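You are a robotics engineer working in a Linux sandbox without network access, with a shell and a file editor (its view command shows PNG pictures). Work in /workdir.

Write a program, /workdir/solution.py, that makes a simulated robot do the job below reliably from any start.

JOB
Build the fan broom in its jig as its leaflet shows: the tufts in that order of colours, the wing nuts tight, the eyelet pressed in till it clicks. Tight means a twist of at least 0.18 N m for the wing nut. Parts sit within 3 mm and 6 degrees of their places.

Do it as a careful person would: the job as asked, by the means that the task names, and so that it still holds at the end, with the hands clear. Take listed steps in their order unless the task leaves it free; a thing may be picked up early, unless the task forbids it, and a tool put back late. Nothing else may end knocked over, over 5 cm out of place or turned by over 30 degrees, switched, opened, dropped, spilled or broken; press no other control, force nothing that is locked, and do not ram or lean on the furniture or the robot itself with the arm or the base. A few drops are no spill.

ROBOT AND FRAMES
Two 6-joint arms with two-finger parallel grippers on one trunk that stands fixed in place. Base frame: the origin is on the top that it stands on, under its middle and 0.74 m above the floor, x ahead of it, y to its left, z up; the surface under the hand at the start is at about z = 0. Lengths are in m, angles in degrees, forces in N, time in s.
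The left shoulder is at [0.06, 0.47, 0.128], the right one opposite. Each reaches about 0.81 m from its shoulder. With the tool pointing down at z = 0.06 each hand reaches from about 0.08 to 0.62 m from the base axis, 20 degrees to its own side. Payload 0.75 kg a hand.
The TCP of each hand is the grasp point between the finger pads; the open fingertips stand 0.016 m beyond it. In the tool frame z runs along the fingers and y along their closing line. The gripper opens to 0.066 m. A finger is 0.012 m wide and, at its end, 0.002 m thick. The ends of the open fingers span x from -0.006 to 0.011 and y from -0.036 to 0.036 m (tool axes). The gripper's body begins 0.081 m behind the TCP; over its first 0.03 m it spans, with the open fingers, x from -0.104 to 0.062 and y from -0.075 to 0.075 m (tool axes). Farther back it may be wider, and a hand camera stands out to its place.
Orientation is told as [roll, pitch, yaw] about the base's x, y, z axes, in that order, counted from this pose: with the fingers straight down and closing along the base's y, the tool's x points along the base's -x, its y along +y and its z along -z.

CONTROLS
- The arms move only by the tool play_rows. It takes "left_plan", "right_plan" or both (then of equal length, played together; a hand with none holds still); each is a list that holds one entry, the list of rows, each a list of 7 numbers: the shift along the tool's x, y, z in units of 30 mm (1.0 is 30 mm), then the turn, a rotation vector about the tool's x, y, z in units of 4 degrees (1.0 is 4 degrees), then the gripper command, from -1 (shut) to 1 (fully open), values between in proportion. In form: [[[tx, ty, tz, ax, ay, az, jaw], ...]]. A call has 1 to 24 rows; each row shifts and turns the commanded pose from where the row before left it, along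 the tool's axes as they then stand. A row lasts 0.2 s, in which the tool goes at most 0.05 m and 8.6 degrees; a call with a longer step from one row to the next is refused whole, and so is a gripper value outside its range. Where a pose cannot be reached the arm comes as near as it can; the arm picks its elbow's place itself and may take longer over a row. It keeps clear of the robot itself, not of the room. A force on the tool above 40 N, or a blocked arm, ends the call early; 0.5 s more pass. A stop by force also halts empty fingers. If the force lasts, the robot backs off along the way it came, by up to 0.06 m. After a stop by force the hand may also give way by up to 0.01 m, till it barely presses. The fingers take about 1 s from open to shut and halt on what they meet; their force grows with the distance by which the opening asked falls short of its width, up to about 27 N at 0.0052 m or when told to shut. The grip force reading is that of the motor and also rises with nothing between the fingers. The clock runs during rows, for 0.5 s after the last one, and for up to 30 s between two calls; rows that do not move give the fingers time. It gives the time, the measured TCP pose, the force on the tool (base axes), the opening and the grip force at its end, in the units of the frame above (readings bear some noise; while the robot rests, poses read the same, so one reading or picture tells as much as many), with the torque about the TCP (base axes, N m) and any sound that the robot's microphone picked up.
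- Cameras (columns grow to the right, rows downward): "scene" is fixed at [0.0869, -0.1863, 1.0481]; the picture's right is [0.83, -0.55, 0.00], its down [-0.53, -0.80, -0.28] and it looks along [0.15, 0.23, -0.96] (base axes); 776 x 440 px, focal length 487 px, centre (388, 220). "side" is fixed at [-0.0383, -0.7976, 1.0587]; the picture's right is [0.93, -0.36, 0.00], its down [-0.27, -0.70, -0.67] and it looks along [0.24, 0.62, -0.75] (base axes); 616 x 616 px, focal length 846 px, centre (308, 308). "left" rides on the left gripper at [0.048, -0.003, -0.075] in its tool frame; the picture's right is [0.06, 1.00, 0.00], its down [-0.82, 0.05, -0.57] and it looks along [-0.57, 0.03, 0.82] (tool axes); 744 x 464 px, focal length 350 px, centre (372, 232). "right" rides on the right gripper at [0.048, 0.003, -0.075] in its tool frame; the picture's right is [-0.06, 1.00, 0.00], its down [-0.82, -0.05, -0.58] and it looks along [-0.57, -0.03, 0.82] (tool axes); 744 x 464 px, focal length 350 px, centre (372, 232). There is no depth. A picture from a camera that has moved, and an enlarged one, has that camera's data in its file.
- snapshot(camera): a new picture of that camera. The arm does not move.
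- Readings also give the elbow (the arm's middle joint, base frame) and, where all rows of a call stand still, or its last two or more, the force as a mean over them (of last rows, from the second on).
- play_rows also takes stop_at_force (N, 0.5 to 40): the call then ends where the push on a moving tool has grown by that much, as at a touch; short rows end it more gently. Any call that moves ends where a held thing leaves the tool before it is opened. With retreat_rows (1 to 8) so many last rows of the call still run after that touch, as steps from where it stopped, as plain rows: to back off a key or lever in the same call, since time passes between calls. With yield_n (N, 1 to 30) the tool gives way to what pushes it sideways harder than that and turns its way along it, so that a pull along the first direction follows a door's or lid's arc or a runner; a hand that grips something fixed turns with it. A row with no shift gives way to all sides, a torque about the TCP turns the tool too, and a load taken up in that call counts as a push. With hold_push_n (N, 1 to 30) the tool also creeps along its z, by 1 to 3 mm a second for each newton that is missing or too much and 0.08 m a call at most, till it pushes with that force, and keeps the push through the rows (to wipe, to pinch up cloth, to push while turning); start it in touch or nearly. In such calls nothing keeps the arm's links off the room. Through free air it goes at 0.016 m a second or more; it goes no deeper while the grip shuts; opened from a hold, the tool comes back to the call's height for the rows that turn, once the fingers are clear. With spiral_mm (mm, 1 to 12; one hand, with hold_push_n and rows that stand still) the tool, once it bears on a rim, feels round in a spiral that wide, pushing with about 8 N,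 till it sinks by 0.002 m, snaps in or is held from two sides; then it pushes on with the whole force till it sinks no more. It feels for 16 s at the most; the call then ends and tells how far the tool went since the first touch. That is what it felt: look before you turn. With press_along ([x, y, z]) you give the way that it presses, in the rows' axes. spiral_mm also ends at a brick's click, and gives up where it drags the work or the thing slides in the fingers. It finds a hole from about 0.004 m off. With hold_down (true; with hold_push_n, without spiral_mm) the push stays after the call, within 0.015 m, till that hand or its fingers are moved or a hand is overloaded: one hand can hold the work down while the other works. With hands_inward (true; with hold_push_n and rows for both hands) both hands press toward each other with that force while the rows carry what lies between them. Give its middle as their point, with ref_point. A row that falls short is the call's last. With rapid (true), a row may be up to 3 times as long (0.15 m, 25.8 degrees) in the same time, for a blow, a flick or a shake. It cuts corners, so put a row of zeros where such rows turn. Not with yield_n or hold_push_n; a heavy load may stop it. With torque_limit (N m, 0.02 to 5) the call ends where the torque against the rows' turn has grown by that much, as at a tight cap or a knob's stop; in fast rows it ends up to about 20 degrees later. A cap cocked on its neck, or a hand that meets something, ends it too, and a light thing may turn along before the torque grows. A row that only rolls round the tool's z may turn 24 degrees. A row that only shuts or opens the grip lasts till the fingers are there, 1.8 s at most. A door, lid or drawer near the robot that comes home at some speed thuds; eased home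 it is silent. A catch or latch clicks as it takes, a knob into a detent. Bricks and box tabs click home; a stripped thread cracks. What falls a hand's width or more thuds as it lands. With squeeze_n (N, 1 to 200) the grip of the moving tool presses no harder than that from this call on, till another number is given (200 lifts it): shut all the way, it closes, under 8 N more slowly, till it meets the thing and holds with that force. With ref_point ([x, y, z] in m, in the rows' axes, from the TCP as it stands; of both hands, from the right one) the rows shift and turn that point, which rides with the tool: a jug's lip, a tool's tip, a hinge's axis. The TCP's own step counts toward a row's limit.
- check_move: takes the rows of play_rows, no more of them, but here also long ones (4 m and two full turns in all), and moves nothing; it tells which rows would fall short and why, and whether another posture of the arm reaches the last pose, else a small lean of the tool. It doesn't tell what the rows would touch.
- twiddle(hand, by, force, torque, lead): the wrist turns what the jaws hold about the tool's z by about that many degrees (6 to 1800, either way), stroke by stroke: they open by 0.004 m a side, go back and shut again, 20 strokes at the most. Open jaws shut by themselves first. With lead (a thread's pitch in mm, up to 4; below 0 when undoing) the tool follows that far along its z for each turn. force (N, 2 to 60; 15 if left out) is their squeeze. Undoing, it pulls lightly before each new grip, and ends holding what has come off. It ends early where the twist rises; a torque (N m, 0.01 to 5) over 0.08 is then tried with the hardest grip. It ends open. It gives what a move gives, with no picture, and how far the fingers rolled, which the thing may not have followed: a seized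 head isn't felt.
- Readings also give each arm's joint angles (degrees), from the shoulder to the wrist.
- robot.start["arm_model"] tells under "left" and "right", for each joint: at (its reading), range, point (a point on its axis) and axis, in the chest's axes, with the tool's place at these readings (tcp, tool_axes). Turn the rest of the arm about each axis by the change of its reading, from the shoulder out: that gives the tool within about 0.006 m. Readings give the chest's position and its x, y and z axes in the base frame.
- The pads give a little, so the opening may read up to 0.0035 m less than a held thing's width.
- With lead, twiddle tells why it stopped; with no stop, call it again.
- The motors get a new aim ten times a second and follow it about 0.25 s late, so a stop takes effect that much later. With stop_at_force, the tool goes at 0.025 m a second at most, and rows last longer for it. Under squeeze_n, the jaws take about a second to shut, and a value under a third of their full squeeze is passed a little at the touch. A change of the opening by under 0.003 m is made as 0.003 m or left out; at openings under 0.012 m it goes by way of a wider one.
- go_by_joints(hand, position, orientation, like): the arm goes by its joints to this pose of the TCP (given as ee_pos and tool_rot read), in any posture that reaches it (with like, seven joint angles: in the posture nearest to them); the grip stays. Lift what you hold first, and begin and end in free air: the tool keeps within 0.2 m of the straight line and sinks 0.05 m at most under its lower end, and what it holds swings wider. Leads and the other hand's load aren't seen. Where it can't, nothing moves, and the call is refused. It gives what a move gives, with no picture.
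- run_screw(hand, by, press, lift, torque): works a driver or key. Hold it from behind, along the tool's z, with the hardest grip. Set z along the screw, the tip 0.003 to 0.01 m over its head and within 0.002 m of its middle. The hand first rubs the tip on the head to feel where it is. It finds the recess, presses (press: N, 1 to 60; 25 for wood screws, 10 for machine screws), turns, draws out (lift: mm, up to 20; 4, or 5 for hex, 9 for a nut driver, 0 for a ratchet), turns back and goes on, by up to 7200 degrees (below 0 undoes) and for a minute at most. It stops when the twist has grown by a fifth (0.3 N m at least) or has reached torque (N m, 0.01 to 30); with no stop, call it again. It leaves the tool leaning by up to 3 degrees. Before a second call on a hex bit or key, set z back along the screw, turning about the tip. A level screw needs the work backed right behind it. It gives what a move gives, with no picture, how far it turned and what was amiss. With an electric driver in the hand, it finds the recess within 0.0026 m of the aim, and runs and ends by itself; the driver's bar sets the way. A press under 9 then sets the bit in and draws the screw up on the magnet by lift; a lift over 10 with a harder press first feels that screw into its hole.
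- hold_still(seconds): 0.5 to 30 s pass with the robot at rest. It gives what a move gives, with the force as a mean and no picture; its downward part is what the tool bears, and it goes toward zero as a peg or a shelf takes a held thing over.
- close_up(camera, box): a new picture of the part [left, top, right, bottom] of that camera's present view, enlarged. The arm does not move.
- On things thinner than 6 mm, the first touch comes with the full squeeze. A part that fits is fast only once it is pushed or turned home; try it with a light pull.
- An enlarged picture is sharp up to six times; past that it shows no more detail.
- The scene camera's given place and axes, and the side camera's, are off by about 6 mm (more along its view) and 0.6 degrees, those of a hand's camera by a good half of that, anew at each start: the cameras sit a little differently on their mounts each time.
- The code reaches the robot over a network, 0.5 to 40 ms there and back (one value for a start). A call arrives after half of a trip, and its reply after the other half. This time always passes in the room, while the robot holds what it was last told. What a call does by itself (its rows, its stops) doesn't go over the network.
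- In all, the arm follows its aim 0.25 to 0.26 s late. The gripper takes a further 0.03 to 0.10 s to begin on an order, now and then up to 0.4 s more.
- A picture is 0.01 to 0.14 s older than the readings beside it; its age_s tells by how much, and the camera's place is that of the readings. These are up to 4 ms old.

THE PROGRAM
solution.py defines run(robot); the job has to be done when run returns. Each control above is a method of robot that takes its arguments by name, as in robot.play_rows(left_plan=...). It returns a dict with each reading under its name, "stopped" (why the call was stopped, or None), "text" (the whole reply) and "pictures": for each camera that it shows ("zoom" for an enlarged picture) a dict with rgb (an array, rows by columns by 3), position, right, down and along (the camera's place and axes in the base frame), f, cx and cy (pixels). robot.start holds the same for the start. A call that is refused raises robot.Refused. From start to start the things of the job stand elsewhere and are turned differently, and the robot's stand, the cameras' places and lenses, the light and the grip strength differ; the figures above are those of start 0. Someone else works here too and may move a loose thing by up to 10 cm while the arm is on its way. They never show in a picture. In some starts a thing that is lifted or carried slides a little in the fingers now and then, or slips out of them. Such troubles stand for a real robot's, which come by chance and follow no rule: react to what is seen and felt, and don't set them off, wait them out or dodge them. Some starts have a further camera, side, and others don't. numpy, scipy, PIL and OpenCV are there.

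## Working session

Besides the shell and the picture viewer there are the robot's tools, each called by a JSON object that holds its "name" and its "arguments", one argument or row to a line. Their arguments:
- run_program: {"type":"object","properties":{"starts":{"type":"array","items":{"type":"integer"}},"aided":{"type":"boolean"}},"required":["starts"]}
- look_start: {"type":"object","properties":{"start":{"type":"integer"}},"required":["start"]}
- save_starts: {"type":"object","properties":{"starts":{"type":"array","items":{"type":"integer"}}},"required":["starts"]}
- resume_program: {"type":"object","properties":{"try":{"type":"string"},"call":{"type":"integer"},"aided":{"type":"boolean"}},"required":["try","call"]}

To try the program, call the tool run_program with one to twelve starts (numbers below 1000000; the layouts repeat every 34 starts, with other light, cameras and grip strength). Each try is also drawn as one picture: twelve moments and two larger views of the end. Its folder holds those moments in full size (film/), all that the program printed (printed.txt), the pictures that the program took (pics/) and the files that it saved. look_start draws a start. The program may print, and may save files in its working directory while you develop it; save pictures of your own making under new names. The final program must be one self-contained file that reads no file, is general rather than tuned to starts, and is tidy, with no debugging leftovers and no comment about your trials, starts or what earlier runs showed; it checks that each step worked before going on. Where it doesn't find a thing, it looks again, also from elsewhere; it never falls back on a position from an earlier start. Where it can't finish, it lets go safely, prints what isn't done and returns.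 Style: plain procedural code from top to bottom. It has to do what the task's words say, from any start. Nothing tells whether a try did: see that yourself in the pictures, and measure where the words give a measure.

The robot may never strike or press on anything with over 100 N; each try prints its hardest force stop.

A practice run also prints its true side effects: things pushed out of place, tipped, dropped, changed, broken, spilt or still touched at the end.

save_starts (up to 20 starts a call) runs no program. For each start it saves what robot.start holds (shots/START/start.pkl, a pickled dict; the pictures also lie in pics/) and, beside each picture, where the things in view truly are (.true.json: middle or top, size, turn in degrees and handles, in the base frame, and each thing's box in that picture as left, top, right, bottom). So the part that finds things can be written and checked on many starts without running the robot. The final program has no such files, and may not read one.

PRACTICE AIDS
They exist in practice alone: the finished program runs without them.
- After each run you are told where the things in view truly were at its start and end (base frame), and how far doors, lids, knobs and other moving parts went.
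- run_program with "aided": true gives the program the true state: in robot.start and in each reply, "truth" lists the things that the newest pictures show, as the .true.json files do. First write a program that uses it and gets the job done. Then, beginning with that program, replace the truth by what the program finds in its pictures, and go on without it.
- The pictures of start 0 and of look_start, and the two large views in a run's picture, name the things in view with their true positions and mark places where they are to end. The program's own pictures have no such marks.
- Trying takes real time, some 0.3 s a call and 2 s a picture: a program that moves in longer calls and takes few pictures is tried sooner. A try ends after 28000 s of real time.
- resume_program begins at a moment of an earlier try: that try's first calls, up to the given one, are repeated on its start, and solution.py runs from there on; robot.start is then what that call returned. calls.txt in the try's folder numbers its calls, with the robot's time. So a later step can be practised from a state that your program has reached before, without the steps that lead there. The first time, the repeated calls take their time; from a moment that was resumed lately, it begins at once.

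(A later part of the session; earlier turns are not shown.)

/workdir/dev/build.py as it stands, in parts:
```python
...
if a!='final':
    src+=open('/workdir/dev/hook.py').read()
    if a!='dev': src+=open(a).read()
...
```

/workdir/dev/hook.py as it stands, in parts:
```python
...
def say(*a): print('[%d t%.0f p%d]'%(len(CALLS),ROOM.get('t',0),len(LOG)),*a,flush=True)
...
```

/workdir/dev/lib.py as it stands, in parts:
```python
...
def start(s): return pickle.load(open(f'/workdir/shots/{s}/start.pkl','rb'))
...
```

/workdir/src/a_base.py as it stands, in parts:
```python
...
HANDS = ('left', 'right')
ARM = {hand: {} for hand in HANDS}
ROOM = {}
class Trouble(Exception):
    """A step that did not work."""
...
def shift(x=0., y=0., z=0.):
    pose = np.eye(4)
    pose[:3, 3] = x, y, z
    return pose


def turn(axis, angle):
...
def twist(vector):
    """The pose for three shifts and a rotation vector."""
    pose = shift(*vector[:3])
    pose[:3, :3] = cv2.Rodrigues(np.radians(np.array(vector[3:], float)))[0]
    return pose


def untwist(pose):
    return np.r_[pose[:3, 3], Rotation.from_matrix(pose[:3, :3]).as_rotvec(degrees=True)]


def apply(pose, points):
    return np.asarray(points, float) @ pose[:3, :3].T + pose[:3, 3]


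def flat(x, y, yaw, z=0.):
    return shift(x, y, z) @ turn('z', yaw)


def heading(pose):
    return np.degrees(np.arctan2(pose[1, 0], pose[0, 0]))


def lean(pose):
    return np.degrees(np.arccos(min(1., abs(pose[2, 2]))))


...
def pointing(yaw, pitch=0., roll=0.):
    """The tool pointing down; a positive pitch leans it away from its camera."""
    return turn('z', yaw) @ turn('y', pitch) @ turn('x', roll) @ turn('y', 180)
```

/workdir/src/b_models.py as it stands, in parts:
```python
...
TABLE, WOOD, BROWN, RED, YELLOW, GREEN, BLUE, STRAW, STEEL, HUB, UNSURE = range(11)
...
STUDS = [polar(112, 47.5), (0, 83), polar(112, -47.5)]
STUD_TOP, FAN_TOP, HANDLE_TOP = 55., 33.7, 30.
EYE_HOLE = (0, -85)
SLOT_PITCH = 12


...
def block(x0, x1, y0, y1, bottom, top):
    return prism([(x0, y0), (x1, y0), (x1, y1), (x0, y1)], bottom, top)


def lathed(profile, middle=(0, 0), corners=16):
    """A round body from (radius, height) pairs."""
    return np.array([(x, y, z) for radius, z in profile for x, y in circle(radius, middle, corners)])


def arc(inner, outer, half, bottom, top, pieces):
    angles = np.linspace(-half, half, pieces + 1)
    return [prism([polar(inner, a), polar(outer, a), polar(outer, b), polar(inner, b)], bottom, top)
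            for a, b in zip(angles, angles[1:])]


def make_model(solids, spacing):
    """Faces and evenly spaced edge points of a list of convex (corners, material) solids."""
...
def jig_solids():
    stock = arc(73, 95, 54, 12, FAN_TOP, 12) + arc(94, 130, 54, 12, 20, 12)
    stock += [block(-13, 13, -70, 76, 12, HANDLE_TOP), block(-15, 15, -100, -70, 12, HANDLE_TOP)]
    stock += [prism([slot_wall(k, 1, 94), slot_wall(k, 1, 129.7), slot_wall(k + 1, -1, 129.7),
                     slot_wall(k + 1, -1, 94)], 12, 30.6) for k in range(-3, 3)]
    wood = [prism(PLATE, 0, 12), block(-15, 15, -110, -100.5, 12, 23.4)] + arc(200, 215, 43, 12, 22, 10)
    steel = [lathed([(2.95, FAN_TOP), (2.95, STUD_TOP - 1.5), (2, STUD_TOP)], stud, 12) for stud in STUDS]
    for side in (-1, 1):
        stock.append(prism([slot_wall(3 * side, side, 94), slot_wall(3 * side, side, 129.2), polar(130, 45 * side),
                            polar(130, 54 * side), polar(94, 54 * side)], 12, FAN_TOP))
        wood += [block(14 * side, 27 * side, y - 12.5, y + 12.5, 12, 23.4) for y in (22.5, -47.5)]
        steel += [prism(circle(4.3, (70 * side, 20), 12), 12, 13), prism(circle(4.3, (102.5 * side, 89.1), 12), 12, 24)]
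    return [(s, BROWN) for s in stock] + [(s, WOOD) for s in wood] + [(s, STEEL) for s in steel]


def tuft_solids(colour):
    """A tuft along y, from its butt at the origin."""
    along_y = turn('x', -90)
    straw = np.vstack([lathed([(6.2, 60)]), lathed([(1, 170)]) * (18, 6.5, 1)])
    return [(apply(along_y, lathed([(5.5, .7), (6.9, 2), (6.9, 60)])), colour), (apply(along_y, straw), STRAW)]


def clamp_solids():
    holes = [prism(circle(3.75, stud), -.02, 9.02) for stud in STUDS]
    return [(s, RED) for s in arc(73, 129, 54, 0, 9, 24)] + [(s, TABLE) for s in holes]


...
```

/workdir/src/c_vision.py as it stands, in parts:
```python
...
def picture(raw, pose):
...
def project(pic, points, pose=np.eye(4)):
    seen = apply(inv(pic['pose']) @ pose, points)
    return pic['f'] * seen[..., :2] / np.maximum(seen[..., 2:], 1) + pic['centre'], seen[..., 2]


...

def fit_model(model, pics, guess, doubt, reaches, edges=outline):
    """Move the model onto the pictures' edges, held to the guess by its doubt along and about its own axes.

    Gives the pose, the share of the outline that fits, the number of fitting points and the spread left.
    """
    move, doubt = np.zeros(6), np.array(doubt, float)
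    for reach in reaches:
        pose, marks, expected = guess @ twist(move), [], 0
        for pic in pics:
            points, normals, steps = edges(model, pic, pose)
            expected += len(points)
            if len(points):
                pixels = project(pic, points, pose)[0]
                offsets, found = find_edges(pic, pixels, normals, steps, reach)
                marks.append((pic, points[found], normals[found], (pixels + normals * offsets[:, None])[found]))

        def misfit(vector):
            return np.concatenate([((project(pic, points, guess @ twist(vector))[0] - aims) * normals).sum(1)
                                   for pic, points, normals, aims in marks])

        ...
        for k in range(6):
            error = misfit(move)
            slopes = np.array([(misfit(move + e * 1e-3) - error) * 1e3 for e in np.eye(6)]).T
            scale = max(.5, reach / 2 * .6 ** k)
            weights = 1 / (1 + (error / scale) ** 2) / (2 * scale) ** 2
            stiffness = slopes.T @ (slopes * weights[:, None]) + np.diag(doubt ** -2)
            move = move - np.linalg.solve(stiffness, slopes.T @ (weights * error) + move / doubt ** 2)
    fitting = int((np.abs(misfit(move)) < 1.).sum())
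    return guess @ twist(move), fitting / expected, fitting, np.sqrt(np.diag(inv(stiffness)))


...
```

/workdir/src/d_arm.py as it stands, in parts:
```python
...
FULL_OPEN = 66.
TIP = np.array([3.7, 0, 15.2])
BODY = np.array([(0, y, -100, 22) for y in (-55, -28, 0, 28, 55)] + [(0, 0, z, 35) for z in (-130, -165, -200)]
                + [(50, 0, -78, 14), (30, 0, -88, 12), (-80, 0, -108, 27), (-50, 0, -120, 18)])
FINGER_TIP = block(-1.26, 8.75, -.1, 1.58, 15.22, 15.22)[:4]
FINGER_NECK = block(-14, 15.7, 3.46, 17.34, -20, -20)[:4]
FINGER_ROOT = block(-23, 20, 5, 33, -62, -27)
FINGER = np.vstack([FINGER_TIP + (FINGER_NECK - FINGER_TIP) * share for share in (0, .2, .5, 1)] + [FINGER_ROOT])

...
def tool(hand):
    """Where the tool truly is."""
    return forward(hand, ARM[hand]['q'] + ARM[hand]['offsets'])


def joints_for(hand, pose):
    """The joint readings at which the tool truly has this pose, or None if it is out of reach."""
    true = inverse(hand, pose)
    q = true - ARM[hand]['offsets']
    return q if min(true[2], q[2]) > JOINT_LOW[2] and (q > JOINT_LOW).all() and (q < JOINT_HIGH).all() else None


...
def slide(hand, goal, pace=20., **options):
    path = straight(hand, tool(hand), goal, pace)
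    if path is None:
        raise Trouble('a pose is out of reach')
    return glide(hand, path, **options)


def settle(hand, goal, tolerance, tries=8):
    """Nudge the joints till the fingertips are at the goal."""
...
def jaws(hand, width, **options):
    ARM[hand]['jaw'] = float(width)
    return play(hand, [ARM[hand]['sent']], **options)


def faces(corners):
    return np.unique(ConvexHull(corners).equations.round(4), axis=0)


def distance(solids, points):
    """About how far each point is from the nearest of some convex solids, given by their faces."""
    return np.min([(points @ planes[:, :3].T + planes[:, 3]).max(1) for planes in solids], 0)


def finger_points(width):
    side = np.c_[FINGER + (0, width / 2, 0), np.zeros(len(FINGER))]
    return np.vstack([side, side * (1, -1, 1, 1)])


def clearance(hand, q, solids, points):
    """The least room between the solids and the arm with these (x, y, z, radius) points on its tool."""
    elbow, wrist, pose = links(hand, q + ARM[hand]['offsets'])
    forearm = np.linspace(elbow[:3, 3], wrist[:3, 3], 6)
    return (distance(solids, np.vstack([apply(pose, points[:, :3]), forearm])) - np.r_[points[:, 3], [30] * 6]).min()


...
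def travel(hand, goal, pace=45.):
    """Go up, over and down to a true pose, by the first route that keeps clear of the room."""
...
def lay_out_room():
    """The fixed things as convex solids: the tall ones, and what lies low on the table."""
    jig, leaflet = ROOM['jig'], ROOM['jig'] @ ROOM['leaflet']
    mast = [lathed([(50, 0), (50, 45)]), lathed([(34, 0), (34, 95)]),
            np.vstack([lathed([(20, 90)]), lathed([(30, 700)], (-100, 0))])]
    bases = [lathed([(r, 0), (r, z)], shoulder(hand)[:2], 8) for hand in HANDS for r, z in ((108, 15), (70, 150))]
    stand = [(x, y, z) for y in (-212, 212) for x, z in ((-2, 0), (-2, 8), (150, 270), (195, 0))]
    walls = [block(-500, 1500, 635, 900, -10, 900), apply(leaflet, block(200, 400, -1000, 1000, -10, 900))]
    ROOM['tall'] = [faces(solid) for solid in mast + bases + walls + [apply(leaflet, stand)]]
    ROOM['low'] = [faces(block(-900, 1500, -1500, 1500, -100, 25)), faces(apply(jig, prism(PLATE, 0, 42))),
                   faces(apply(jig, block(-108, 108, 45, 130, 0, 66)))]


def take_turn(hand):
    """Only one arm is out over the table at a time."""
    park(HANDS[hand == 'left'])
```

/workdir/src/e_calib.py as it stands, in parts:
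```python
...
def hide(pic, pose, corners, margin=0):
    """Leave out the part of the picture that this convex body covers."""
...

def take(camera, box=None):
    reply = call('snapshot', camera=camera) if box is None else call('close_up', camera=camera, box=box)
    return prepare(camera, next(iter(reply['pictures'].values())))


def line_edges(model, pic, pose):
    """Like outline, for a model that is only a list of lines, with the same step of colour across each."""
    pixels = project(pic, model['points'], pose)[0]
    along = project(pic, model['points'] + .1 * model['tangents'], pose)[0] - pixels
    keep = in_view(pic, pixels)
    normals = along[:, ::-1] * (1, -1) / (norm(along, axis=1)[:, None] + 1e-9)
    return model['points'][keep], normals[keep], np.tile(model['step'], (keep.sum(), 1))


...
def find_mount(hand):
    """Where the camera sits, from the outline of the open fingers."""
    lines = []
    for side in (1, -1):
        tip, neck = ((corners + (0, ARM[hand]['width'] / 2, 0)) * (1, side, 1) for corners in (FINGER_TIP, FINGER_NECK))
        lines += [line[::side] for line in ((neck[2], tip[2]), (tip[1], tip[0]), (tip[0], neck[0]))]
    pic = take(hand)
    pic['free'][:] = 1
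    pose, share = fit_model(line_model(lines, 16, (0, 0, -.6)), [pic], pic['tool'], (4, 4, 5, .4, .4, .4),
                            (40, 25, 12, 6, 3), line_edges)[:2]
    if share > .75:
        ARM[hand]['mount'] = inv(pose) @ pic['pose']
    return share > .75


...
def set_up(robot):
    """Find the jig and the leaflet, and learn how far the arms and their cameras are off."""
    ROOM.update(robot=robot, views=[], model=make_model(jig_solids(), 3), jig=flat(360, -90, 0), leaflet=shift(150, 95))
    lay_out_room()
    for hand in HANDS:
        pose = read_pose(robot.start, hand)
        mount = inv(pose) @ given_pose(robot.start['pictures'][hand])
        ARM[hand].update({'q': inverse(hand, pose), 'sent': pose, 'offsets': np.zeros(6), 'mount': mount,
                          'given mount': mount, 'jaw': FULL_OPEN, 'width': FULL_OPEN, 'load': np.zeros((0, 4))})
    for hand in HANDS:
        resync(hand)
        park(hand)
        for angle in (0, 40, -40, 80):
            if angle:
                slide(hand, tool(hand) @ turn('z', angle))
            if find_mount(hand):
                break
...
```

View /workdir/viz/a.png

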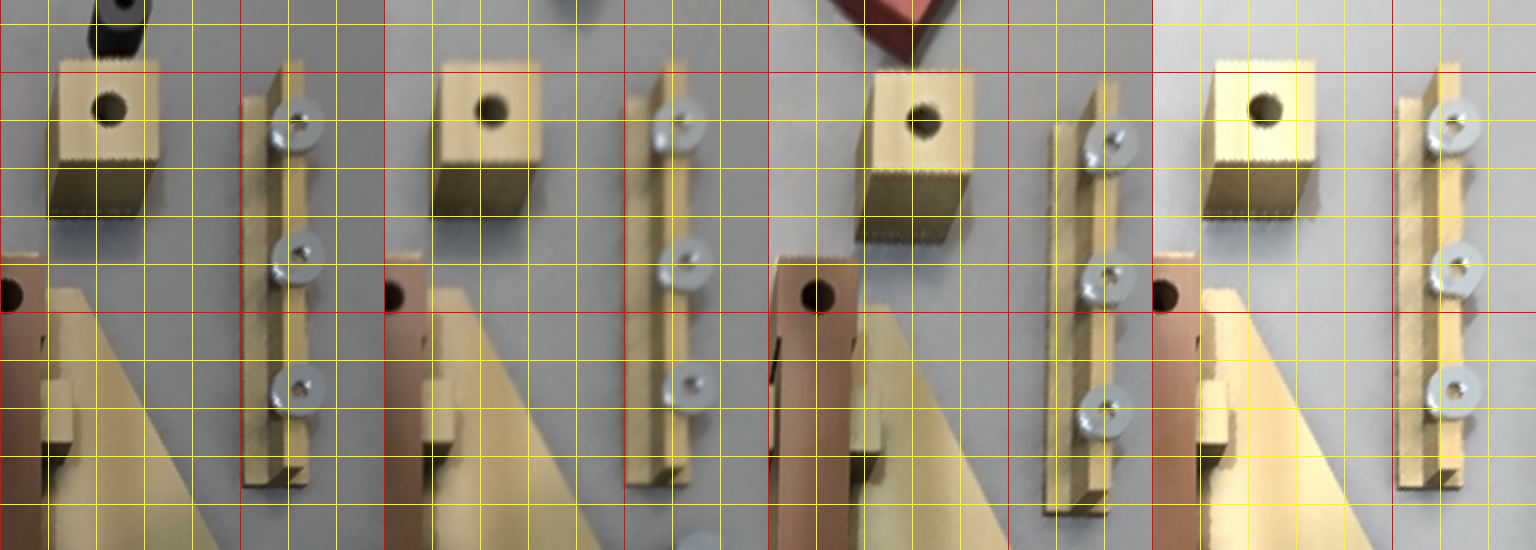

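```bash
cd /workdir; python3 - <<'E'
p='src/b_models.py'; s=open(p).read()
old=s[s.index("    straw = np.vstack([lathed([(6.2"):s.index("def clamp_solids")]
s=s.replace(old,'''    straw = np.vstack([lathed([(6.5, 75)], corners=8), lathed([(1, 170)], corners=8) * (19, 7, 1)])
    return [(apply(along_y, lathed([(5.5, .7), (6.9, 2), (6.9, 60)])), colour),
            (apply(along_y, lathed([(6, 60), (6.2, 75)])), STRAW), (apply(along_y, straw), UNSURE)]


''')
s=s.replace('''SLOT_PITCH = 12
''','''SLOT_PITCH = 12
''')
s=s.replace('''    return [(s, BROWN) for s in stock] + [(s, WOOD) for s in wood] + [(s, STEEL) for s in steel]
''','''    beside = [block(121, 129, -205, -35, 0, 12), block(113, 137, -205, -35, 0, 3), block(20, 60, -195, -155, 0, 22)]
    return [(s, material) for group, material in ((stock, BROWN), (wood, WOOD), (steel, STEEL), (beside, UNSURE)) for s in group]
''')
open(p,'w').write(s)
p='src/c_vision.py'; s=open(p).read()
s=s.replace('''def fit_model(model, pics, guess, doubt, reaches, edges=outline):
    """Move the model onto the pictures' edges, held to the guess by its doubt along and about its own axes.
''','''def fit_model(model, pics, guess, doubt, reaches, frame=None, edges=outline):
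    """Move the model onto the pictures' edges, held to the guess by its doubt along and about the frame's axes.
''')
s=s.replace('''    move, doubt = np.zeros(6), np.array(doubt, float)
    for reach in reaches:
        pose, marks, expected = guess @ twist(move), [], 0''','''    frame = guess if frame is None else frame
    move, doubt, rest = np.zeros(6), np.array(doubt, float), inv(frame) @ guess
    for reach in reaches:
        pose, marks, expected = frame @ twist(move) @ rest, [], 0''')
s=s.replace("project(pic, points, guess @ twist(vector))[0]","project(pic, points, frame @ twist(vector) @ rest)[0]")
s=s.replace("return guess @ twist(move), fitting","return frame @ twist(move) @ rest, fitting")
open(p,'w').write(s)
p='src/e_calib.py'; s=open(p).read()
s=s.replace("(40, 25, 12, 6, 3), line_edges)","(40, 25, 12, 6, 3), edges=line_edges)")
s=s.replace("'load': np.zeros((0, 4))})","'load': np.zeros((0, 4)),\n                          'lens': prepare_lens(robot.start['pictures'][hand])})")
s=s.replace('''def take(camera, box=None):''','''def prepare_lens(raw):
    return dict(f=raw['f'], centre=np.array([raw['cx'], raw['cy']]), free=np.ones(np.shape(raw['rgb'])[:2], np.uint8))


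def lens_at(hand, pose):
    """The hand's camera with the tool at this pose, without a picture."""
    return dict(ARM[hand]['lens'], pose=pose @ ARM[hand]['mount'])


def take(camera, box=None):''')
s=s.replace('''def line_edges(model''','''def take_close(hand, points, margin):
    """An enlarged picture of these points and the margin around them."""
    lens = lens_at(hand, tool(hand))
    pixels, depth = project(lens, points)
    size = np.array(lens['free'].shape[::-1], float)
    share = np.clip(((np.ptp(pixels, axis=0) + 2 * margin * lens['f'] / max(depth.min(), 20)) / size).max(), .25, 1)
    corner = np.clip((pixels.min(0) + pixels.max(0) - size * share) / 2, 0, size * (1 - share))
    return take(hand, np.r_[corner, corner + size * share].round().astype(int).tolist() if share < .9 else None)


def line_edges(model''')
open(p,'w').write(s)
p='src/d_arm.py'; s=open(p).read()
s=s.replace('''    return np.min([(points @ planes[:, :3].T + planes[:, 3]).max(1) for planes in solids], 0)''','''    planes, firsts = np.vstack(solids), np.cumsum([0] + [len(solid) for solid in solids[:-1]])
    return np.maximum.reduceat(points @ planes[:, :3].T + planes[:, 3], firsts, axis=1).min(1)''')
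s=s.replace('''FINGER = np.vstack([FINGER_TIP + (FINGER_NECK - FINGER_TIP) * share for share in (0, .2, .5, 1)] + [FINGER_ROOT])''',
'''FINGER = np.vstack([FINGER_TIP + (FINGER_NECK - FINGER_TIP) * share for share in (0, .12, .25, .45, .7, 1)] + [FINGER_ROOT])
FINGER = np.vstack([FINGER, (FINGER[::2] + FINGER[1::2]) / 2])''')
open(p,'w').write(s)
E
cat > src/g_handle.py <<'E'
# ---------------------------------------------------------------- picking up and putting down

PARTS = []
SHAPES = {'clamp': clamp_solids, 'washer': washer_solids, 'nut': nut_solids, 'eyelet': eyelet_solids}
MIDDLE = {'tuft': (0, 40, 0), 'clamp': (0, 101, 4.5), 'washer': (0, 0, 1.25), 'nut': (0, 0, 10), 'eyelet': (0, 0, 14)}
ENTRY = {'tuft': 14., 'clamp': 21.5, 'washer': 12.5, 'nut': 0., 'eyelet': 9.}


def make_part(kind, colour=None):
    solids = tuft_solids(colour) if kind == 'tuft' else SHAPES[kind]()
    model = make_model(solids, {'tuft': 2, 'clamp': 3}.get(kind, 1))
    pieces = arc(73, 129, 54, 0, 9, 4) if kind == 'clamp' else [model['corners']]
    return dict(kind=kind, colour=colour, solids=solids, model=model, pieces=pieces, pose=None, done=False)


def middle_of(part):
    return apply(part['pose'], MIDDLE[part['kind']])


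def grip(point, depth, width, spare, yaw, pitch, roll=0):
    """A way to hold a part: the tool's pose on it, with the fingertips so deep beyond the point they press on."""
    return dict(pose=shift(*point) @ pointing(yaw, pitch, roll) @ shift(-TIP[0], 0, depth - TIP[2]),
                width=width, opening=min(FULL_OPEN, width + 2 * spare))


def grips(kind):
    around = range(0, 360, 15)
    if kind == 'tuft':
        return [grip((0, 48, 0), 3.5, 14, 5.5, yaw, pitch, roll)
                for yaw in (90, -90) for pitch in range(-30, 31, 10) for roll in (-14, -7, 0, 7, 14)]
    if kind == 'clamp':
        return [grip((0, 101, 4.5), 2.5, 56, 5, yaw, pitch) for yaw in (0, 180) for pitch in range(-18, 19, 6)]
    if kind == 'washer':
        return [grip((0, 0, 1.25), 3, 22, 6, yaw, pitch) for yaw in around for pitch in range(-24, 25, 8)]
    if kind == 'nut':
        return [grip((0, 0, 16), 3, 36, 7, yaw, pitch) for yaw in (90, -90) for pitch in range(-135, 136, 5)]
    return [grip((0, 0, 15), 3, 23, 6, yaw, pitch) for yaw in around for pitch in range(-24, 25, 8)]


def obstacles(without):
    """The jig and all the parts but one."""
    return ROOM['fittings'] + [faces(apply(part['pose'], piece)) for part in PARTS
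                               if part is not without and part['pose'] is not None for piece in part['pieces']]


def effort(hand, pose, opening, solids, rise):
    """How awkward it is to work at this pose of the tool and to rise from it; infinite where it cannot be done."""
    q, above = joints_for(hand, pose), joints_for(hand, shift(z=rise) @ pose)
    if q is None or above is None:
        return np.inf
    fingers, body = apply(pose, finger_points(opening)[:, :3]), apply(pose, BODY[:, :3])
    far = min(clearance(hand, q, ROOM['tall'], np.vstack([BODY, finger_points(opening)])), (body[:, 2] - BODY[:, 3]).min())
    if fingers[:, 2].min() < .1 or far < 6:
        return np.inf
    near = min(distance(solids, fingers).min(), (distance(solids, body) - BODY[:, 3]).min() - 5)
    if near < .3:
        return np.inf
    stretch = max(0, 40 - min(q[2], above[2])) / 12
    return (lean(pose) / 20) ** 2 + stretch ** 2 + 3 / (near + .5) + 20 / far + (max(abs(q[5]), abs(above[5])) / 170) ** 6


def look_at_part(hand, part, doubt):
    """Fit the part's pose in a close picture; tells whether it is there."""
    pic = take_close(hand, apply(part['pose'], part['model']['points']), 2 * doubt + 3)
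    scale = pic['f'] / project(pic, middle_of(part))[1]
    reaches = [int(max(3, doubt * scale * share)) for share in (2, 1.2, .6, .3)] + [3]
    pose, share, count, _ = fit_model(part['model'], [pic], part['pose'], (doubt, doubt, 1, 2, 2, 1.5 * doubt), reaches,
                                      shift(*middle_of(part)))
    say('look', part['kind'], '%.2f' % share, count, untwist(inv(shift(*middle_of(part))) @ pose @ inv(part['pose']) @ shift(*middle_of(part))))
    if share > .45 and count > 20:
        part['pose'] = pose
    return share > .45 and count > 20


def pick(hand, part, hold):
    arm = ARM[hand]
    take_turn(hand)
    arm['jaw'] = FULL_OPEN
    travel(hand, part['pose'] @ hold['pose'] @ shift(z=-45))
    if not look_at_part(hand, part, 5):
        raise Trouble('not seen')
    arm['jaw'] = min(FULL_OPEN, hold['opening'] + 14)
    slide(hand, part['pose'] @ hold['pose'] @ shift(z=-18))
    settle(hand, part['pose'] @ hold['pose'] @ shift(z=-18), 1.5)
    if not look_at_part(hand, part, 2):
        raise Trouble('not seen')
    arm['jaw'] = hold['opening']
    goal = part['pose'] @ hold['pose']
    slide(hand, goal @ shift(z=-3), 5)
    say('down', apply(tool(hand), TIP) - apply(goal @ shift(z=-3), TIP))
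    settle(hand, goal, .8)
    say('settled', apply(tool(hand), TIP) - apply(goal, TIP))
    reply = jaws(hand, 0)
    say('shut', arm['width'], reply[hand + '_finger_force'], apply(tool(hand), TIP) - apply(goal, TIP))
    held = inv(tool(hand)) @ part['pose']
    arm.update(held=shift(y=-apply(held @ hold['pose'], TIP)[1]) @ held, part=part)
    corners = apply(held, np.vstack(part['pieces'])[::2])
    arm['load'] = np.c_[corners, np.zeros(len(corners))]
    slide(hand, shift(z=20) @ tool(hand), 7)


def look_in_hand(hand, pic, doubt=1.):
    arm, part = ARM[hand], ARM[hand]['part']
    frame = pic['tool'] @ shift(TIP[0], 0, TIP[2] - 3)
    scale = pic['f'] / 100
    pose, share, count, spread = fit_model(part['model'], [pic], pic['tool'] @ arm['held'], np.array((2, .5, 1, 1.5, 4, 1.5)) * doubt,
                                           [int(max(3, r * scale * doubt)) for r in (4, 2, 1)] + [3], frame)
    say('in hand %.2f' % share, count, untwist(inv(frame) @ pose @ inv(pic['tool'] @ arm['held']) @ frame), 'sp', spread)
    if share > .4:
        arm['held'] = inv(pic['tool']) @ pose
    pic['note']['held'] = (part['kind'], part['colour'], pose)
    return share > .4


def look_at_seat(hand, pic, point):
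    """The jig's pose as this picture has it."""
    part = ARM[hand].get('part')
    for piece in part['pieces'] if part else ():
        hide(pic, pic['tool'] @ ARM[hand]['held'], piece, 5)
    frame = shift(*apply(ROOM['jig'], point))
    pose, share, count, spread = fit_model(ROOM['model'], [pic], ROOM['jig'], (3, 3, 2, .5, .5, .5), (14, 8, 4, 3), frame)
    say('jig %.2f' % share, count, untwist(inv(frame) @ pose @ inv(ROOM['jig']) @ frame), 'sp', spread)
    pic['note']['jig'] = pose
    return pose if share > .4 else ROOM['jig']


def line_up(hand, seat, height, tolerance):
    """Bring the held part over its seat by sight; gives the tool's pose that seats it."""
    arm, kind = ARM[hand], ARM[hand]['part']['kind']
    for _ in range(5):
        pic = take(hand)
        look_in_hand(hand, pic)
        place = look_at_seat(hand, pic, apply(seat, MIDDLE[kind])) @ seat
        if kind not in ('tuft', 'clamp'):
            now = tool(hand) @ arm['held']
            place = place @ turn('z', heading(inv(place) @ now))
        goal = place @ inv(arm['held'])
        middle = shift(*MIDDLE[kind]) if kind in ('tuft', 'clamp') else np.eye(4)
        miss = untwist(inv(shift(z=height) @ place @ middle) @ tool(hand) @ arm['held'] @ middle)
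        say('miss', miss)
        if norm(miss[:2]) + 1.4 * abs(miss[5]) < tolerance and abs(miss[2]) < 2:
            break
        slide(hand, shift(z=height) @ goal, 6)
        settle(hand, shift(z=height) @ goal, tolerance * .7)
    return goal


def let_go(hand, opening):
    jaws(hand, opening)
    ARM[hand].update(load=np.zeros((0, 4)), part=None)


def add_to_jig(part):
    part['done'] = True
    solids = jig_solids() + [(apply(inv(ROOM['jig']) @ p['pose'], corners), UNSURE) for p in PARTS if p['done'] for corners in p['pieces']]
    ROOM['model'] = make_model(solids, 3)


E
python3 - <<'E'
p='/workdir/src/d_arm.py'; s=open(p).read()
s=s.replace('''    ROOM['low'] = [faces(block(-900''','''    ROOM['fittings'] = [faces(apply(jig, corners)) for corners, _ in jig_solids()]
    ROOM['low'] = [faces(block(-900''')
open(p,'w').write(s)
p='/workdir/dev/hook.py'; s=open(p).read()
s+='''
import os as _os, re as _re
START=int((_re.findall(r'start(\\d+)',_os.getcwd()) or [-1])[-1])
COLS=dict(red=RED,yellow=YELLOW,green=GREEN,blue=BLUE)
def tpose(t):
    n=t['name'].split()[-1]; x,y,z=np.array(t['centre'])*1000; a=t['yaw']
    if n=='nut': return flat(x,y,a,6.75)@turn('x',90)@shift(z=-10) if t['tilt']>45 else flat(x,y,a,z-10)
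    if n=='washer': return flat(x,y,0,12)
    if n=='eyelet': return flat(x,y,0,0)
    if n=='bar': return flat(x,y,a+90)@shift(0,-86)
    return flat(x,y,a+90,7)@shift(0,-85)
def parts_from_truth():
    import json,glob
    T=[]
    for f in glob.glob(f'/workdir/shots/{START%34}/pics/*.true.json'):
        for t in json.load(open(f))['things']:
            if not any(o['name']==t['name'] and o['centre']==t['centre'] for o in T): T.append(t)
    for t in T:
        n=t['name'].split()[-1]
        if n not in('nut','washer','eyelet','bar','tuft') or t['centre'][1]<-.56: continue
        p=make_part({'bar':'clamp'}.get(n,n),COLS.get(t['name'].split()[0])); p['pose']=tpose(t); PARTS.append(p)
def tell_truth(word):
    J=[t for t in ROOM.get('truth') or [] if word in t['name']]
    say('TRUTH',[(t['name'][:6],t['centre'],t['yaw'],t['tilt'],t['foot_top_z']) for t in J])
'''
open(p,'w').write(s)
E
cat > exp/m1.py <<'E'
def choose(part,seats,holds=None,rise=25):
    solids=obstacles(part); best=(np.inf,)
    for hand in HANDS:
        for hold in holds or grips(part['kind']):
            a=effort(hand,part['pose']@hold['pose'],hold['opening'],solids,20)
            if a<best[0]:
                for seat in seats:
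                    b=effort(hand,seat@hold['pose'],hold['width']+6,solids,rise)
                    if a+b<best[0]: best=(a+b,hand,hold,seat)
    say('choose',part['kind'],best[:2],lean(part['pose']@best[2]['pose']) if len(best)>1 else None)
    return best
def put(part,seat,gap,tol,free=False):
    J=ROOM['jig']; e=ENTRY[part['kind']]
    seats=[J@seat@turn('z',a) for a in (range(0,360,30) if free else [0])]
    best=choose(part,[shift(z=gap)@s for s in seats],rise=e+8)
    if len(best)<2: return
    _,hand,hold,s=best
    pick(hand,part,hold); look_in_hand(hand,take(hand))
    travel(hand,shift(z=e+8-gap)@s@inv(ARM[hand]['held']))
    goal=line_up(hand,seat,e+2.5,tol)
    for h in np.arange(e-3,gap-.1,-4).tolist()+[gap]:
        slide(hand,shift(z=h)@goal,2.5); say('desc',h,apply(tool(hand),TIP)-apply(shift(z=h)@goal,TIP),ROOM['reply'][hand+'_contact_force'])
    settle(hand,shift(z=gap)@goal,1.,3); say('at',apply(tool(hand),TIP)-apply(shift(z=gap)@goal,TIP))
    look_in_hand(hand,take(hand))
    let_go(hand,hold['width']+8)
    slide(hand,tool(hand)@shift(z=-45),10); jaws(hand,FULL_OPEN)
    part['pose']=goal@ARM[hand]['held']; look_at_part(hand,part,2); add_to_jig(part); tell_truth({'clamp':'bar'}.get(part['kind'],part['kind']))
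    return hand
def run(robot):
    ROOM['tag']='setup'
    set_up(robot); say(START,ROOM['fit']); parts_from_truth(); ROOM['tag']='work'
    if START==8:
        for slot,c in ((0,BLUE),(1,YELLOW),(-1,YELLOW)):
            p=[p for p in PARTS if p['colour']==c and not p['done']][0]
            put(p,turn('z',-12*slot)@shift(0,96,27),.5,1.)
    if START==11:
        put([p for p in PARTS if p['kind']=='clamp'][0],shift(z=FAN_TOP),1,.8)
        for stud in STUDS[1:]:
            put([p for p in PARTS if p['kind']=='washer' and not p['done']][0],shift(*stud,FAN_TOP+9),4,.6,True)
E
python3 dev/build.py exp/m1.py; echo 'def say(*a): print(*a)' >> dev/lib.py
```

```text
built 1137 lines
```

{"name": "run_program", "arguments": {
  "starts": [8,11],
  "aided": true
}}

```text
start 8: the program crashed; ended at 88 s after 64 calls; force stops 0; side effects: none; picture: runs/013_start8/film.png
truly, at the start (base frame, m): green bound tuft middle [0.135, 0.081, 0.007], turned 62.0 degrees; red bound tuft middle [0.443, 0.274, 0.007], turned -90.0 degrees; yellow bound tuft middle [0.15, 0.321, 0.007], turned 90.0 degrees; blue bound tuft middle [0.361, 0.325, 0.007], turned -74.0 degrees; yellow bound tuft middle [0.566, 0.254, 0.007], turned -94.0 degrees; red bound tuft middle [0.413, 0.14, 0.007], turned -5.0 degrees; green bound tuft middle [0.259, 0.251, 0.007], turned -106.0 degrees; clamp bar middle [0.288, -0.45, 0.005], turned -50.0 degrees; washer middle [0.46, -0.205, 0.013], turned -90.0 degrees; washer middle [0.46, -0.26, 0.013], turned -90.0 degrees; washer middle [0.463, -0.309, 0.013], turned -89.0 degrees; wing nut middle [0.061, -0.111, 0.007], turned 177.0 degrees; wing nut middle [0.189, -0.095, 0.007], turned -177.0 degrees; wing nut middle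 [0.194, -0.227, 0.007], turned -87.0 degrees; hanging eyelet middle [0.139, -0.126, 0.011], turned 72.0 degrees; broom stock middle [0.335, -0.125, 0.033], turned -90.0 degrees
truly, at the end (base frame, m): green bound tuft middle [0.135, 0.081, 0.007], turned 62.0 degrees; red bound tuft middle [0.443, 0.274, 0.007], turned -90.0 degrees; yellow bound tuft middle [0.15, 0.321, 0.007], turned 90.0 degrees; blue bound tuft middle [0.335, 0.043, 0.027], turned -90.0 degrees; yellow bound tuft middle [0.566, 0.254, 0.007], turned -94.0 degrees; red bound tuft middle [0.413, 0.14, 0.007], turned -5.0 degrees; green bound tuft middle [0.259, 0.251, 0.007], turned -106.0 degrees; clamp bar middle [0.288, -0.45, 0.005], turned -50.0 degrees; washer middle [0.46, -0.205, 0.013], turned -90.0 degrees; washer middle [0.46, -0.26, 0.013], turned -90.0 degrees; washer middle [0.463, -0.309, 0.013], turned -89.0 degrees; wing nut middle [0.061, -0.111, 0.007], turned 177.0 degrees; wing nut middle [0.189, -0.095, 0.007], turned -177.0 degrees; wing nut middle [0.194, -0.227, 0.007], turned -87.0 degrees; hanging eyelet middle [0.139, -0.126, 0.011], turned 72.0 degrees; top flange middle [0.325, -0.74, 0.009], turned -90.0 degrees
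05 0.06 0.07]
[41 t67 p16] miss [-0.22 -3.6   5.51 -0.64  0.15  0.03]
[51 t74 p17] in hand 0.74 45 [-0.11 -0.01  0.18  0.08 -0.35 -0.03] sp [0.46 0.08 0.76 1.49 0.64 0.15]
[51 t74 p17] jig 0.91 120 [-0.34  1.75 -0.06 -0.14 -0.03 -0.02] sp [0.15 0.36 0.17 0.1  0.05 0.08]
[51 t74 p17] miss [ 0.14 -0.68 -0.99 -0.33  0.14 -0.11]
[52 t76 p17] desc 11.0 [ 0.53 -0.35 -1.7 ] [-0.6, 0.0, 3.4]
[53 t76 p17] desc 7.0 [ 0.64  0.07 -1.  ] [3.2, -6.5, -1.5]
[54 t77 p17] desc 3.0 [ 1.02 -1.5   2.88] [5.0, -8.1, 0.6]
[55 t78 p17] desc 0.5 [-0.02 -1.35  0.57] [3.5, -5.3, 3.0]
[58 t80 p17] at [-1.12 -0.05 -1.5 ]
[59 t80 p18] in hand 0.67 40 [-0.2  -0.02 -0.13 -0.03 -0.19  0.28] sp [0.47 0.08 0.8  1.49 0.67 0.15]
[63 t85 p19] look tuft 0.62 56 [-0.28  2.25 -1.39 -0.52  0.49 -0.07]
[63 t85 p19] TRUTH [('green ', [0.135, 0.081, 0.007], 62.0, 0, [0.0, 0.014]), ('red bo', [0.443, 0.274, 0.007], -90.0, 0, [0.0, 0.014]), ('yellow', [0.15, 0.321, 0.007], 90.0, 0, [0.0, 0.014]), ('blue b', [0.335, 0.043, 0.027], -90.0, 0, [0.02, 0.034]), ('yellow', [0.566, 0.254, 0.007], -94.0, 0, [0.0, 0.014]), ('red bo', [0.413, 0.14, 0.007], -5.0, 0, [0.0, 0.014]), ('green ', [0.259, 0.251, 0.007], -106.0, 0, [0.0, 0.014])]
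[63 t85 p19] choose tuft (np.float64(1.9219231476155236), 'left') 0.0
[64 t88 p19] STOP stopped in row 15 (left hand): the arm was blocked (upper arm on something outside); the commanded pose is now the measured one
[64 t88 p19] real 63 s, in calls 57 s
Traceback (most recent call last):
  File "solution.py", line 1136, in run
    try: _run(robot)
         ~~~~^^^^^^^
  File "solution.py", line 1128, in run
    put(p,turn('z',-12*slot)@shift(0,96,27),.5,1.)
    ~~~^^^^^^^^^^^^^^^^^^^^^^^^^^^^^^^^^^^^^^^^^^^
  File "solution.py", line 1111, in put
    pick(hand,part,hold); look_in_hand(hand,take(hand))
    ~~~~^^^^^^^^^^^^^^^^
  File "solution.py", line 963, in pick
    travel(hand, part['pose'] @ hold['pose'] @ shift(z=-45))
    ~~~~~~^^^^^^^^^^^^^^^^^^^^^^^^^^^^^^^^^^^^^^^^^^^^^^^^^^
  File "solution.py", line 595, in travel
    raise Trouble(f'the {hand} arm was stopped: {reply["stopped"]}')
<run_path>.Trouble: the left arm was stopped: stopped in row 15 (left hand): the arm was blocked (upper arm on something outside); the commanded pose is now the measured one

start 11: the program ran to its end; ended at 160 s after 145 calls; force stops 0; side effects: none; picture: runs/013_start11/film.png
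truly, at the start (base frame, m): green bound tuft middle [0.284, 0.243, 0.007], turned -90.0 degrees; red bound tuft middle [0.392, 0.189, 0.007], turned 132.0 degrees; yellow bound tuft middle [0.171, 0.286, 0.007], turned -92.0 degrees; blue bound tuft middle [0.057, 0.175, 0.007], turned 54.0 degrees; yellow bound tuft middle [0.578, 0.338, 0.007], turned 6.0 degrees; red bound tuft middle [0.226, 0.267, 0.007], turned -89.0 degrees; green bound tuft middle [0.187, -0.144, 0.007], turned 93.0 degrees; clamp bar middle [0.271, -0.377, 0.005], turned 177.0 degrees; washer middle [0.46, -0.205, 0.013], turned -90.0 degrees; washer middle [0.463, -0.249, 0.013], turned -93.0 degrees; washer middle [0.462, -0.3, 0.013], turned -94.0 degrees; wing nut middle [0.209, 0.089, 0.007], turned 138.0 degrees; wing nut middle [0.366, -0.279, 0.007], turned 173.0 degrees; wing nut middle [0.12, -0.267, 0.007], turned -101.0 degrees; hanging eyelet middle [0.401, -0.428, 0.011], turned -120.0 degrees; broom stock middle [0.335, -0.125, 0.033], turned -90.0 degrees
truly, at the end (base frame, m): green bound tuft middle [0.284, 0.243, 0.007], turned -90.0 degrees; red bound tuft middle [0.392, 0.189, 0.007], turned 132.0 degrees; yellow bound tuft middle [0.171, 0.286, 0.007], turned -92.0 degrees; blue bound tuft middle [0.057, 0.175, 0.007], turned 54.0 degrees; yellow bound tuft middle [0.578, 0.338, 0.007], turned 6.0 degrees; red bound tuft middle [0.226, 0.267, 0.007], turned -89.0 degrees; green bound tuft middle [0.187, -0.144, 0.007], turned 93.0 degrees; clamp bar middle [0.336, -0.053, 0.038], turned -90.0 degrees; washer middle [0.336, -0.055, 0.052], turned -44.0 degrees; washer middle [0.253, -0.064, 0.044], turned -60.0 degrees; washer middle [0.462, -0.3, 0.013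], turned -94.0 degrees; wing nut middle [0.209, 0.089, 0.007], turned 138.0 degrees; wing nut middle [0.366, -0.279, 0.007], turned 173.0 degrees; wing nut middle [0.12, -0.267, 0.007], turned -101.0 degrees; hanging eyelet middle [0.401, -0.428, 0.011], turned -120.0 degrees; broom stock middle [0.335, -0.124, 0.033], turned -90.0 degrees
-0.35  0.03  0.48 -0.82  1.14 -0.04] sp [0.35 0.12 0.76 1.15 1.28 1.45]
[95 t120 p26] look washer 0.13 12 [-0.48  0.26 -0.1  -0.69 -0.08  0.23]
[95 t120 p26] TRUTH [('washer', [0.336, -0.055, 0.052], -44.0, 61, [0.039, 0.065]), ('washer', [0.463, -0.249, 0.013], -93.0, 0, [0.012, 0.015]), ('washer', [0.462, -0.3, 0.013], -94.0, 0, [0.012, 0.015])]
[95 t120 p26] choose washer (np.float64(2.174761447502321), 'right') 0.0
[97 t123 p27] look washer 0.79 71 [ 0.41 -0.54 -0.3   0.45  0.09  1.64]
[99 t124 p28] look washer 0.72 68 [ 0.04  0.28 -0.33 -0.13 -0.24 -0.28]
[100 t125 p28] down [1.6  0.84 1.35]
[106 t130 p28] settled [-0.48 -0.42 -0.63]
[107 t131 p28] shut 20.299999999999997 33.0 [-0.86 -0.3  -1.13]
[109 t132 p29] in hand 0.81 54 [-0.45 -0.15  1.32  0.28  3.18 -0.04] sp [0.43 0.11 0.78 1.11 1.13 1.46]
[111 t135 p30] in hand 0.79 53 [-0.09  0.06  0.34  0.21 -0.12 -0.  ] sp [0.41 0.11 0.78 1.04 1.12 1.45]
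[111 t135 p30] jig 0.72 95 [ 0.11  1.88  0.5  -0.12 -0.08 -0.19] sp [0.15 0.16 0.21 0.09 0.1  0.11]
[111 t135 p30] miss [-0.47 -0.67  6.09  0.48 -0.46  0.  ]
[121 t142 p31] in hand 0.78 53 [-0.15  0.02  0.29  0.11 -0.24 -0.06] sp [0.4  0.12 0.78 1.07 1.14 1.45]
[121 t142 p31] jig 0.75 98 [ 0.6   1.4   0.75 -0.18 -0.04 -0.19] sp [0.16 0.17 0.23 0.09 0.1  0.11]
[121 t142 p31] miss [ 0.82  1.46  0.78  0.29 -0.34  0.  ]
[131 t148 p32] in hand 0.82 56 [ 0.02  0.12  0.02  0.23 -0.11  0.01] sp [0.39 0.12 0.78 1.12 1.16 1.45]
[131 t148 p32] jig 0.74 98 [ 0.11  1.85  0.16 -0.1  -0.12 -0.15] sp [0.14 0.16 0.17 0.08 0.1  0.11]
[131 t148 p32] miss [ 0.73 -0.62  1.44  0.12 -0.42  0.  ]
[136 t152 p33] in hand 0.78 53 [-0.07 -0.11  0.08  0.17 -0.13  0.02] sp [0.39 0.12 0.78 1.09 1.15 1.45]
[136 t152 p33] jig 0.76 99 [ 0.02  1.88  0.35 -0.1  -0.11 -0.18] sp [0.15 0.16 0.18 0.08 0.1  0.11]
[136 t152 p33] miss [ 0.17 -0.18 -0.02  0.   -0.24  0.  ]
[137 t153 p33] desc 9.5 [0.42 0.85 1.8 ] [0.0, 1.2, 3.7]
[138 t154 p33] desc 5.5 [0.14 0.54 2.1 ] [-0.1, 1.8, 3.5]
[139 t155 p33] desc 4 [-0.25  0.23  2.11] [1.9, 1.8, 4.3]
[140 t156 p33] at [-0.47 -0.03  0.61]
[141 t156 p34] in hand 0.76 50 [-0.26 -0.26  0.31  0.04 -1.01  0.02] sp [0.38 0.12 0.77 1.08 1.2  1.45]
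[145 t160 p35] look washer 0.62 60 [ 0.46 -0.05 -3.04 -3.93 -1.66  1.  ]
[145 t160 p35] TRUTH [('washer', [0.336, -0.055, 0.052], -44.0, 61, [0.039, 0.065]), ('washer', [0.253, -0.064, 0.044], -60.0, 0, [0.043, 0.045]), ('washer', [0.462, -0.3, 0.013], -94.0, 0, [0.012, 0.015])]
[145 t160 p35] real 137 s, in calls 129 s
```

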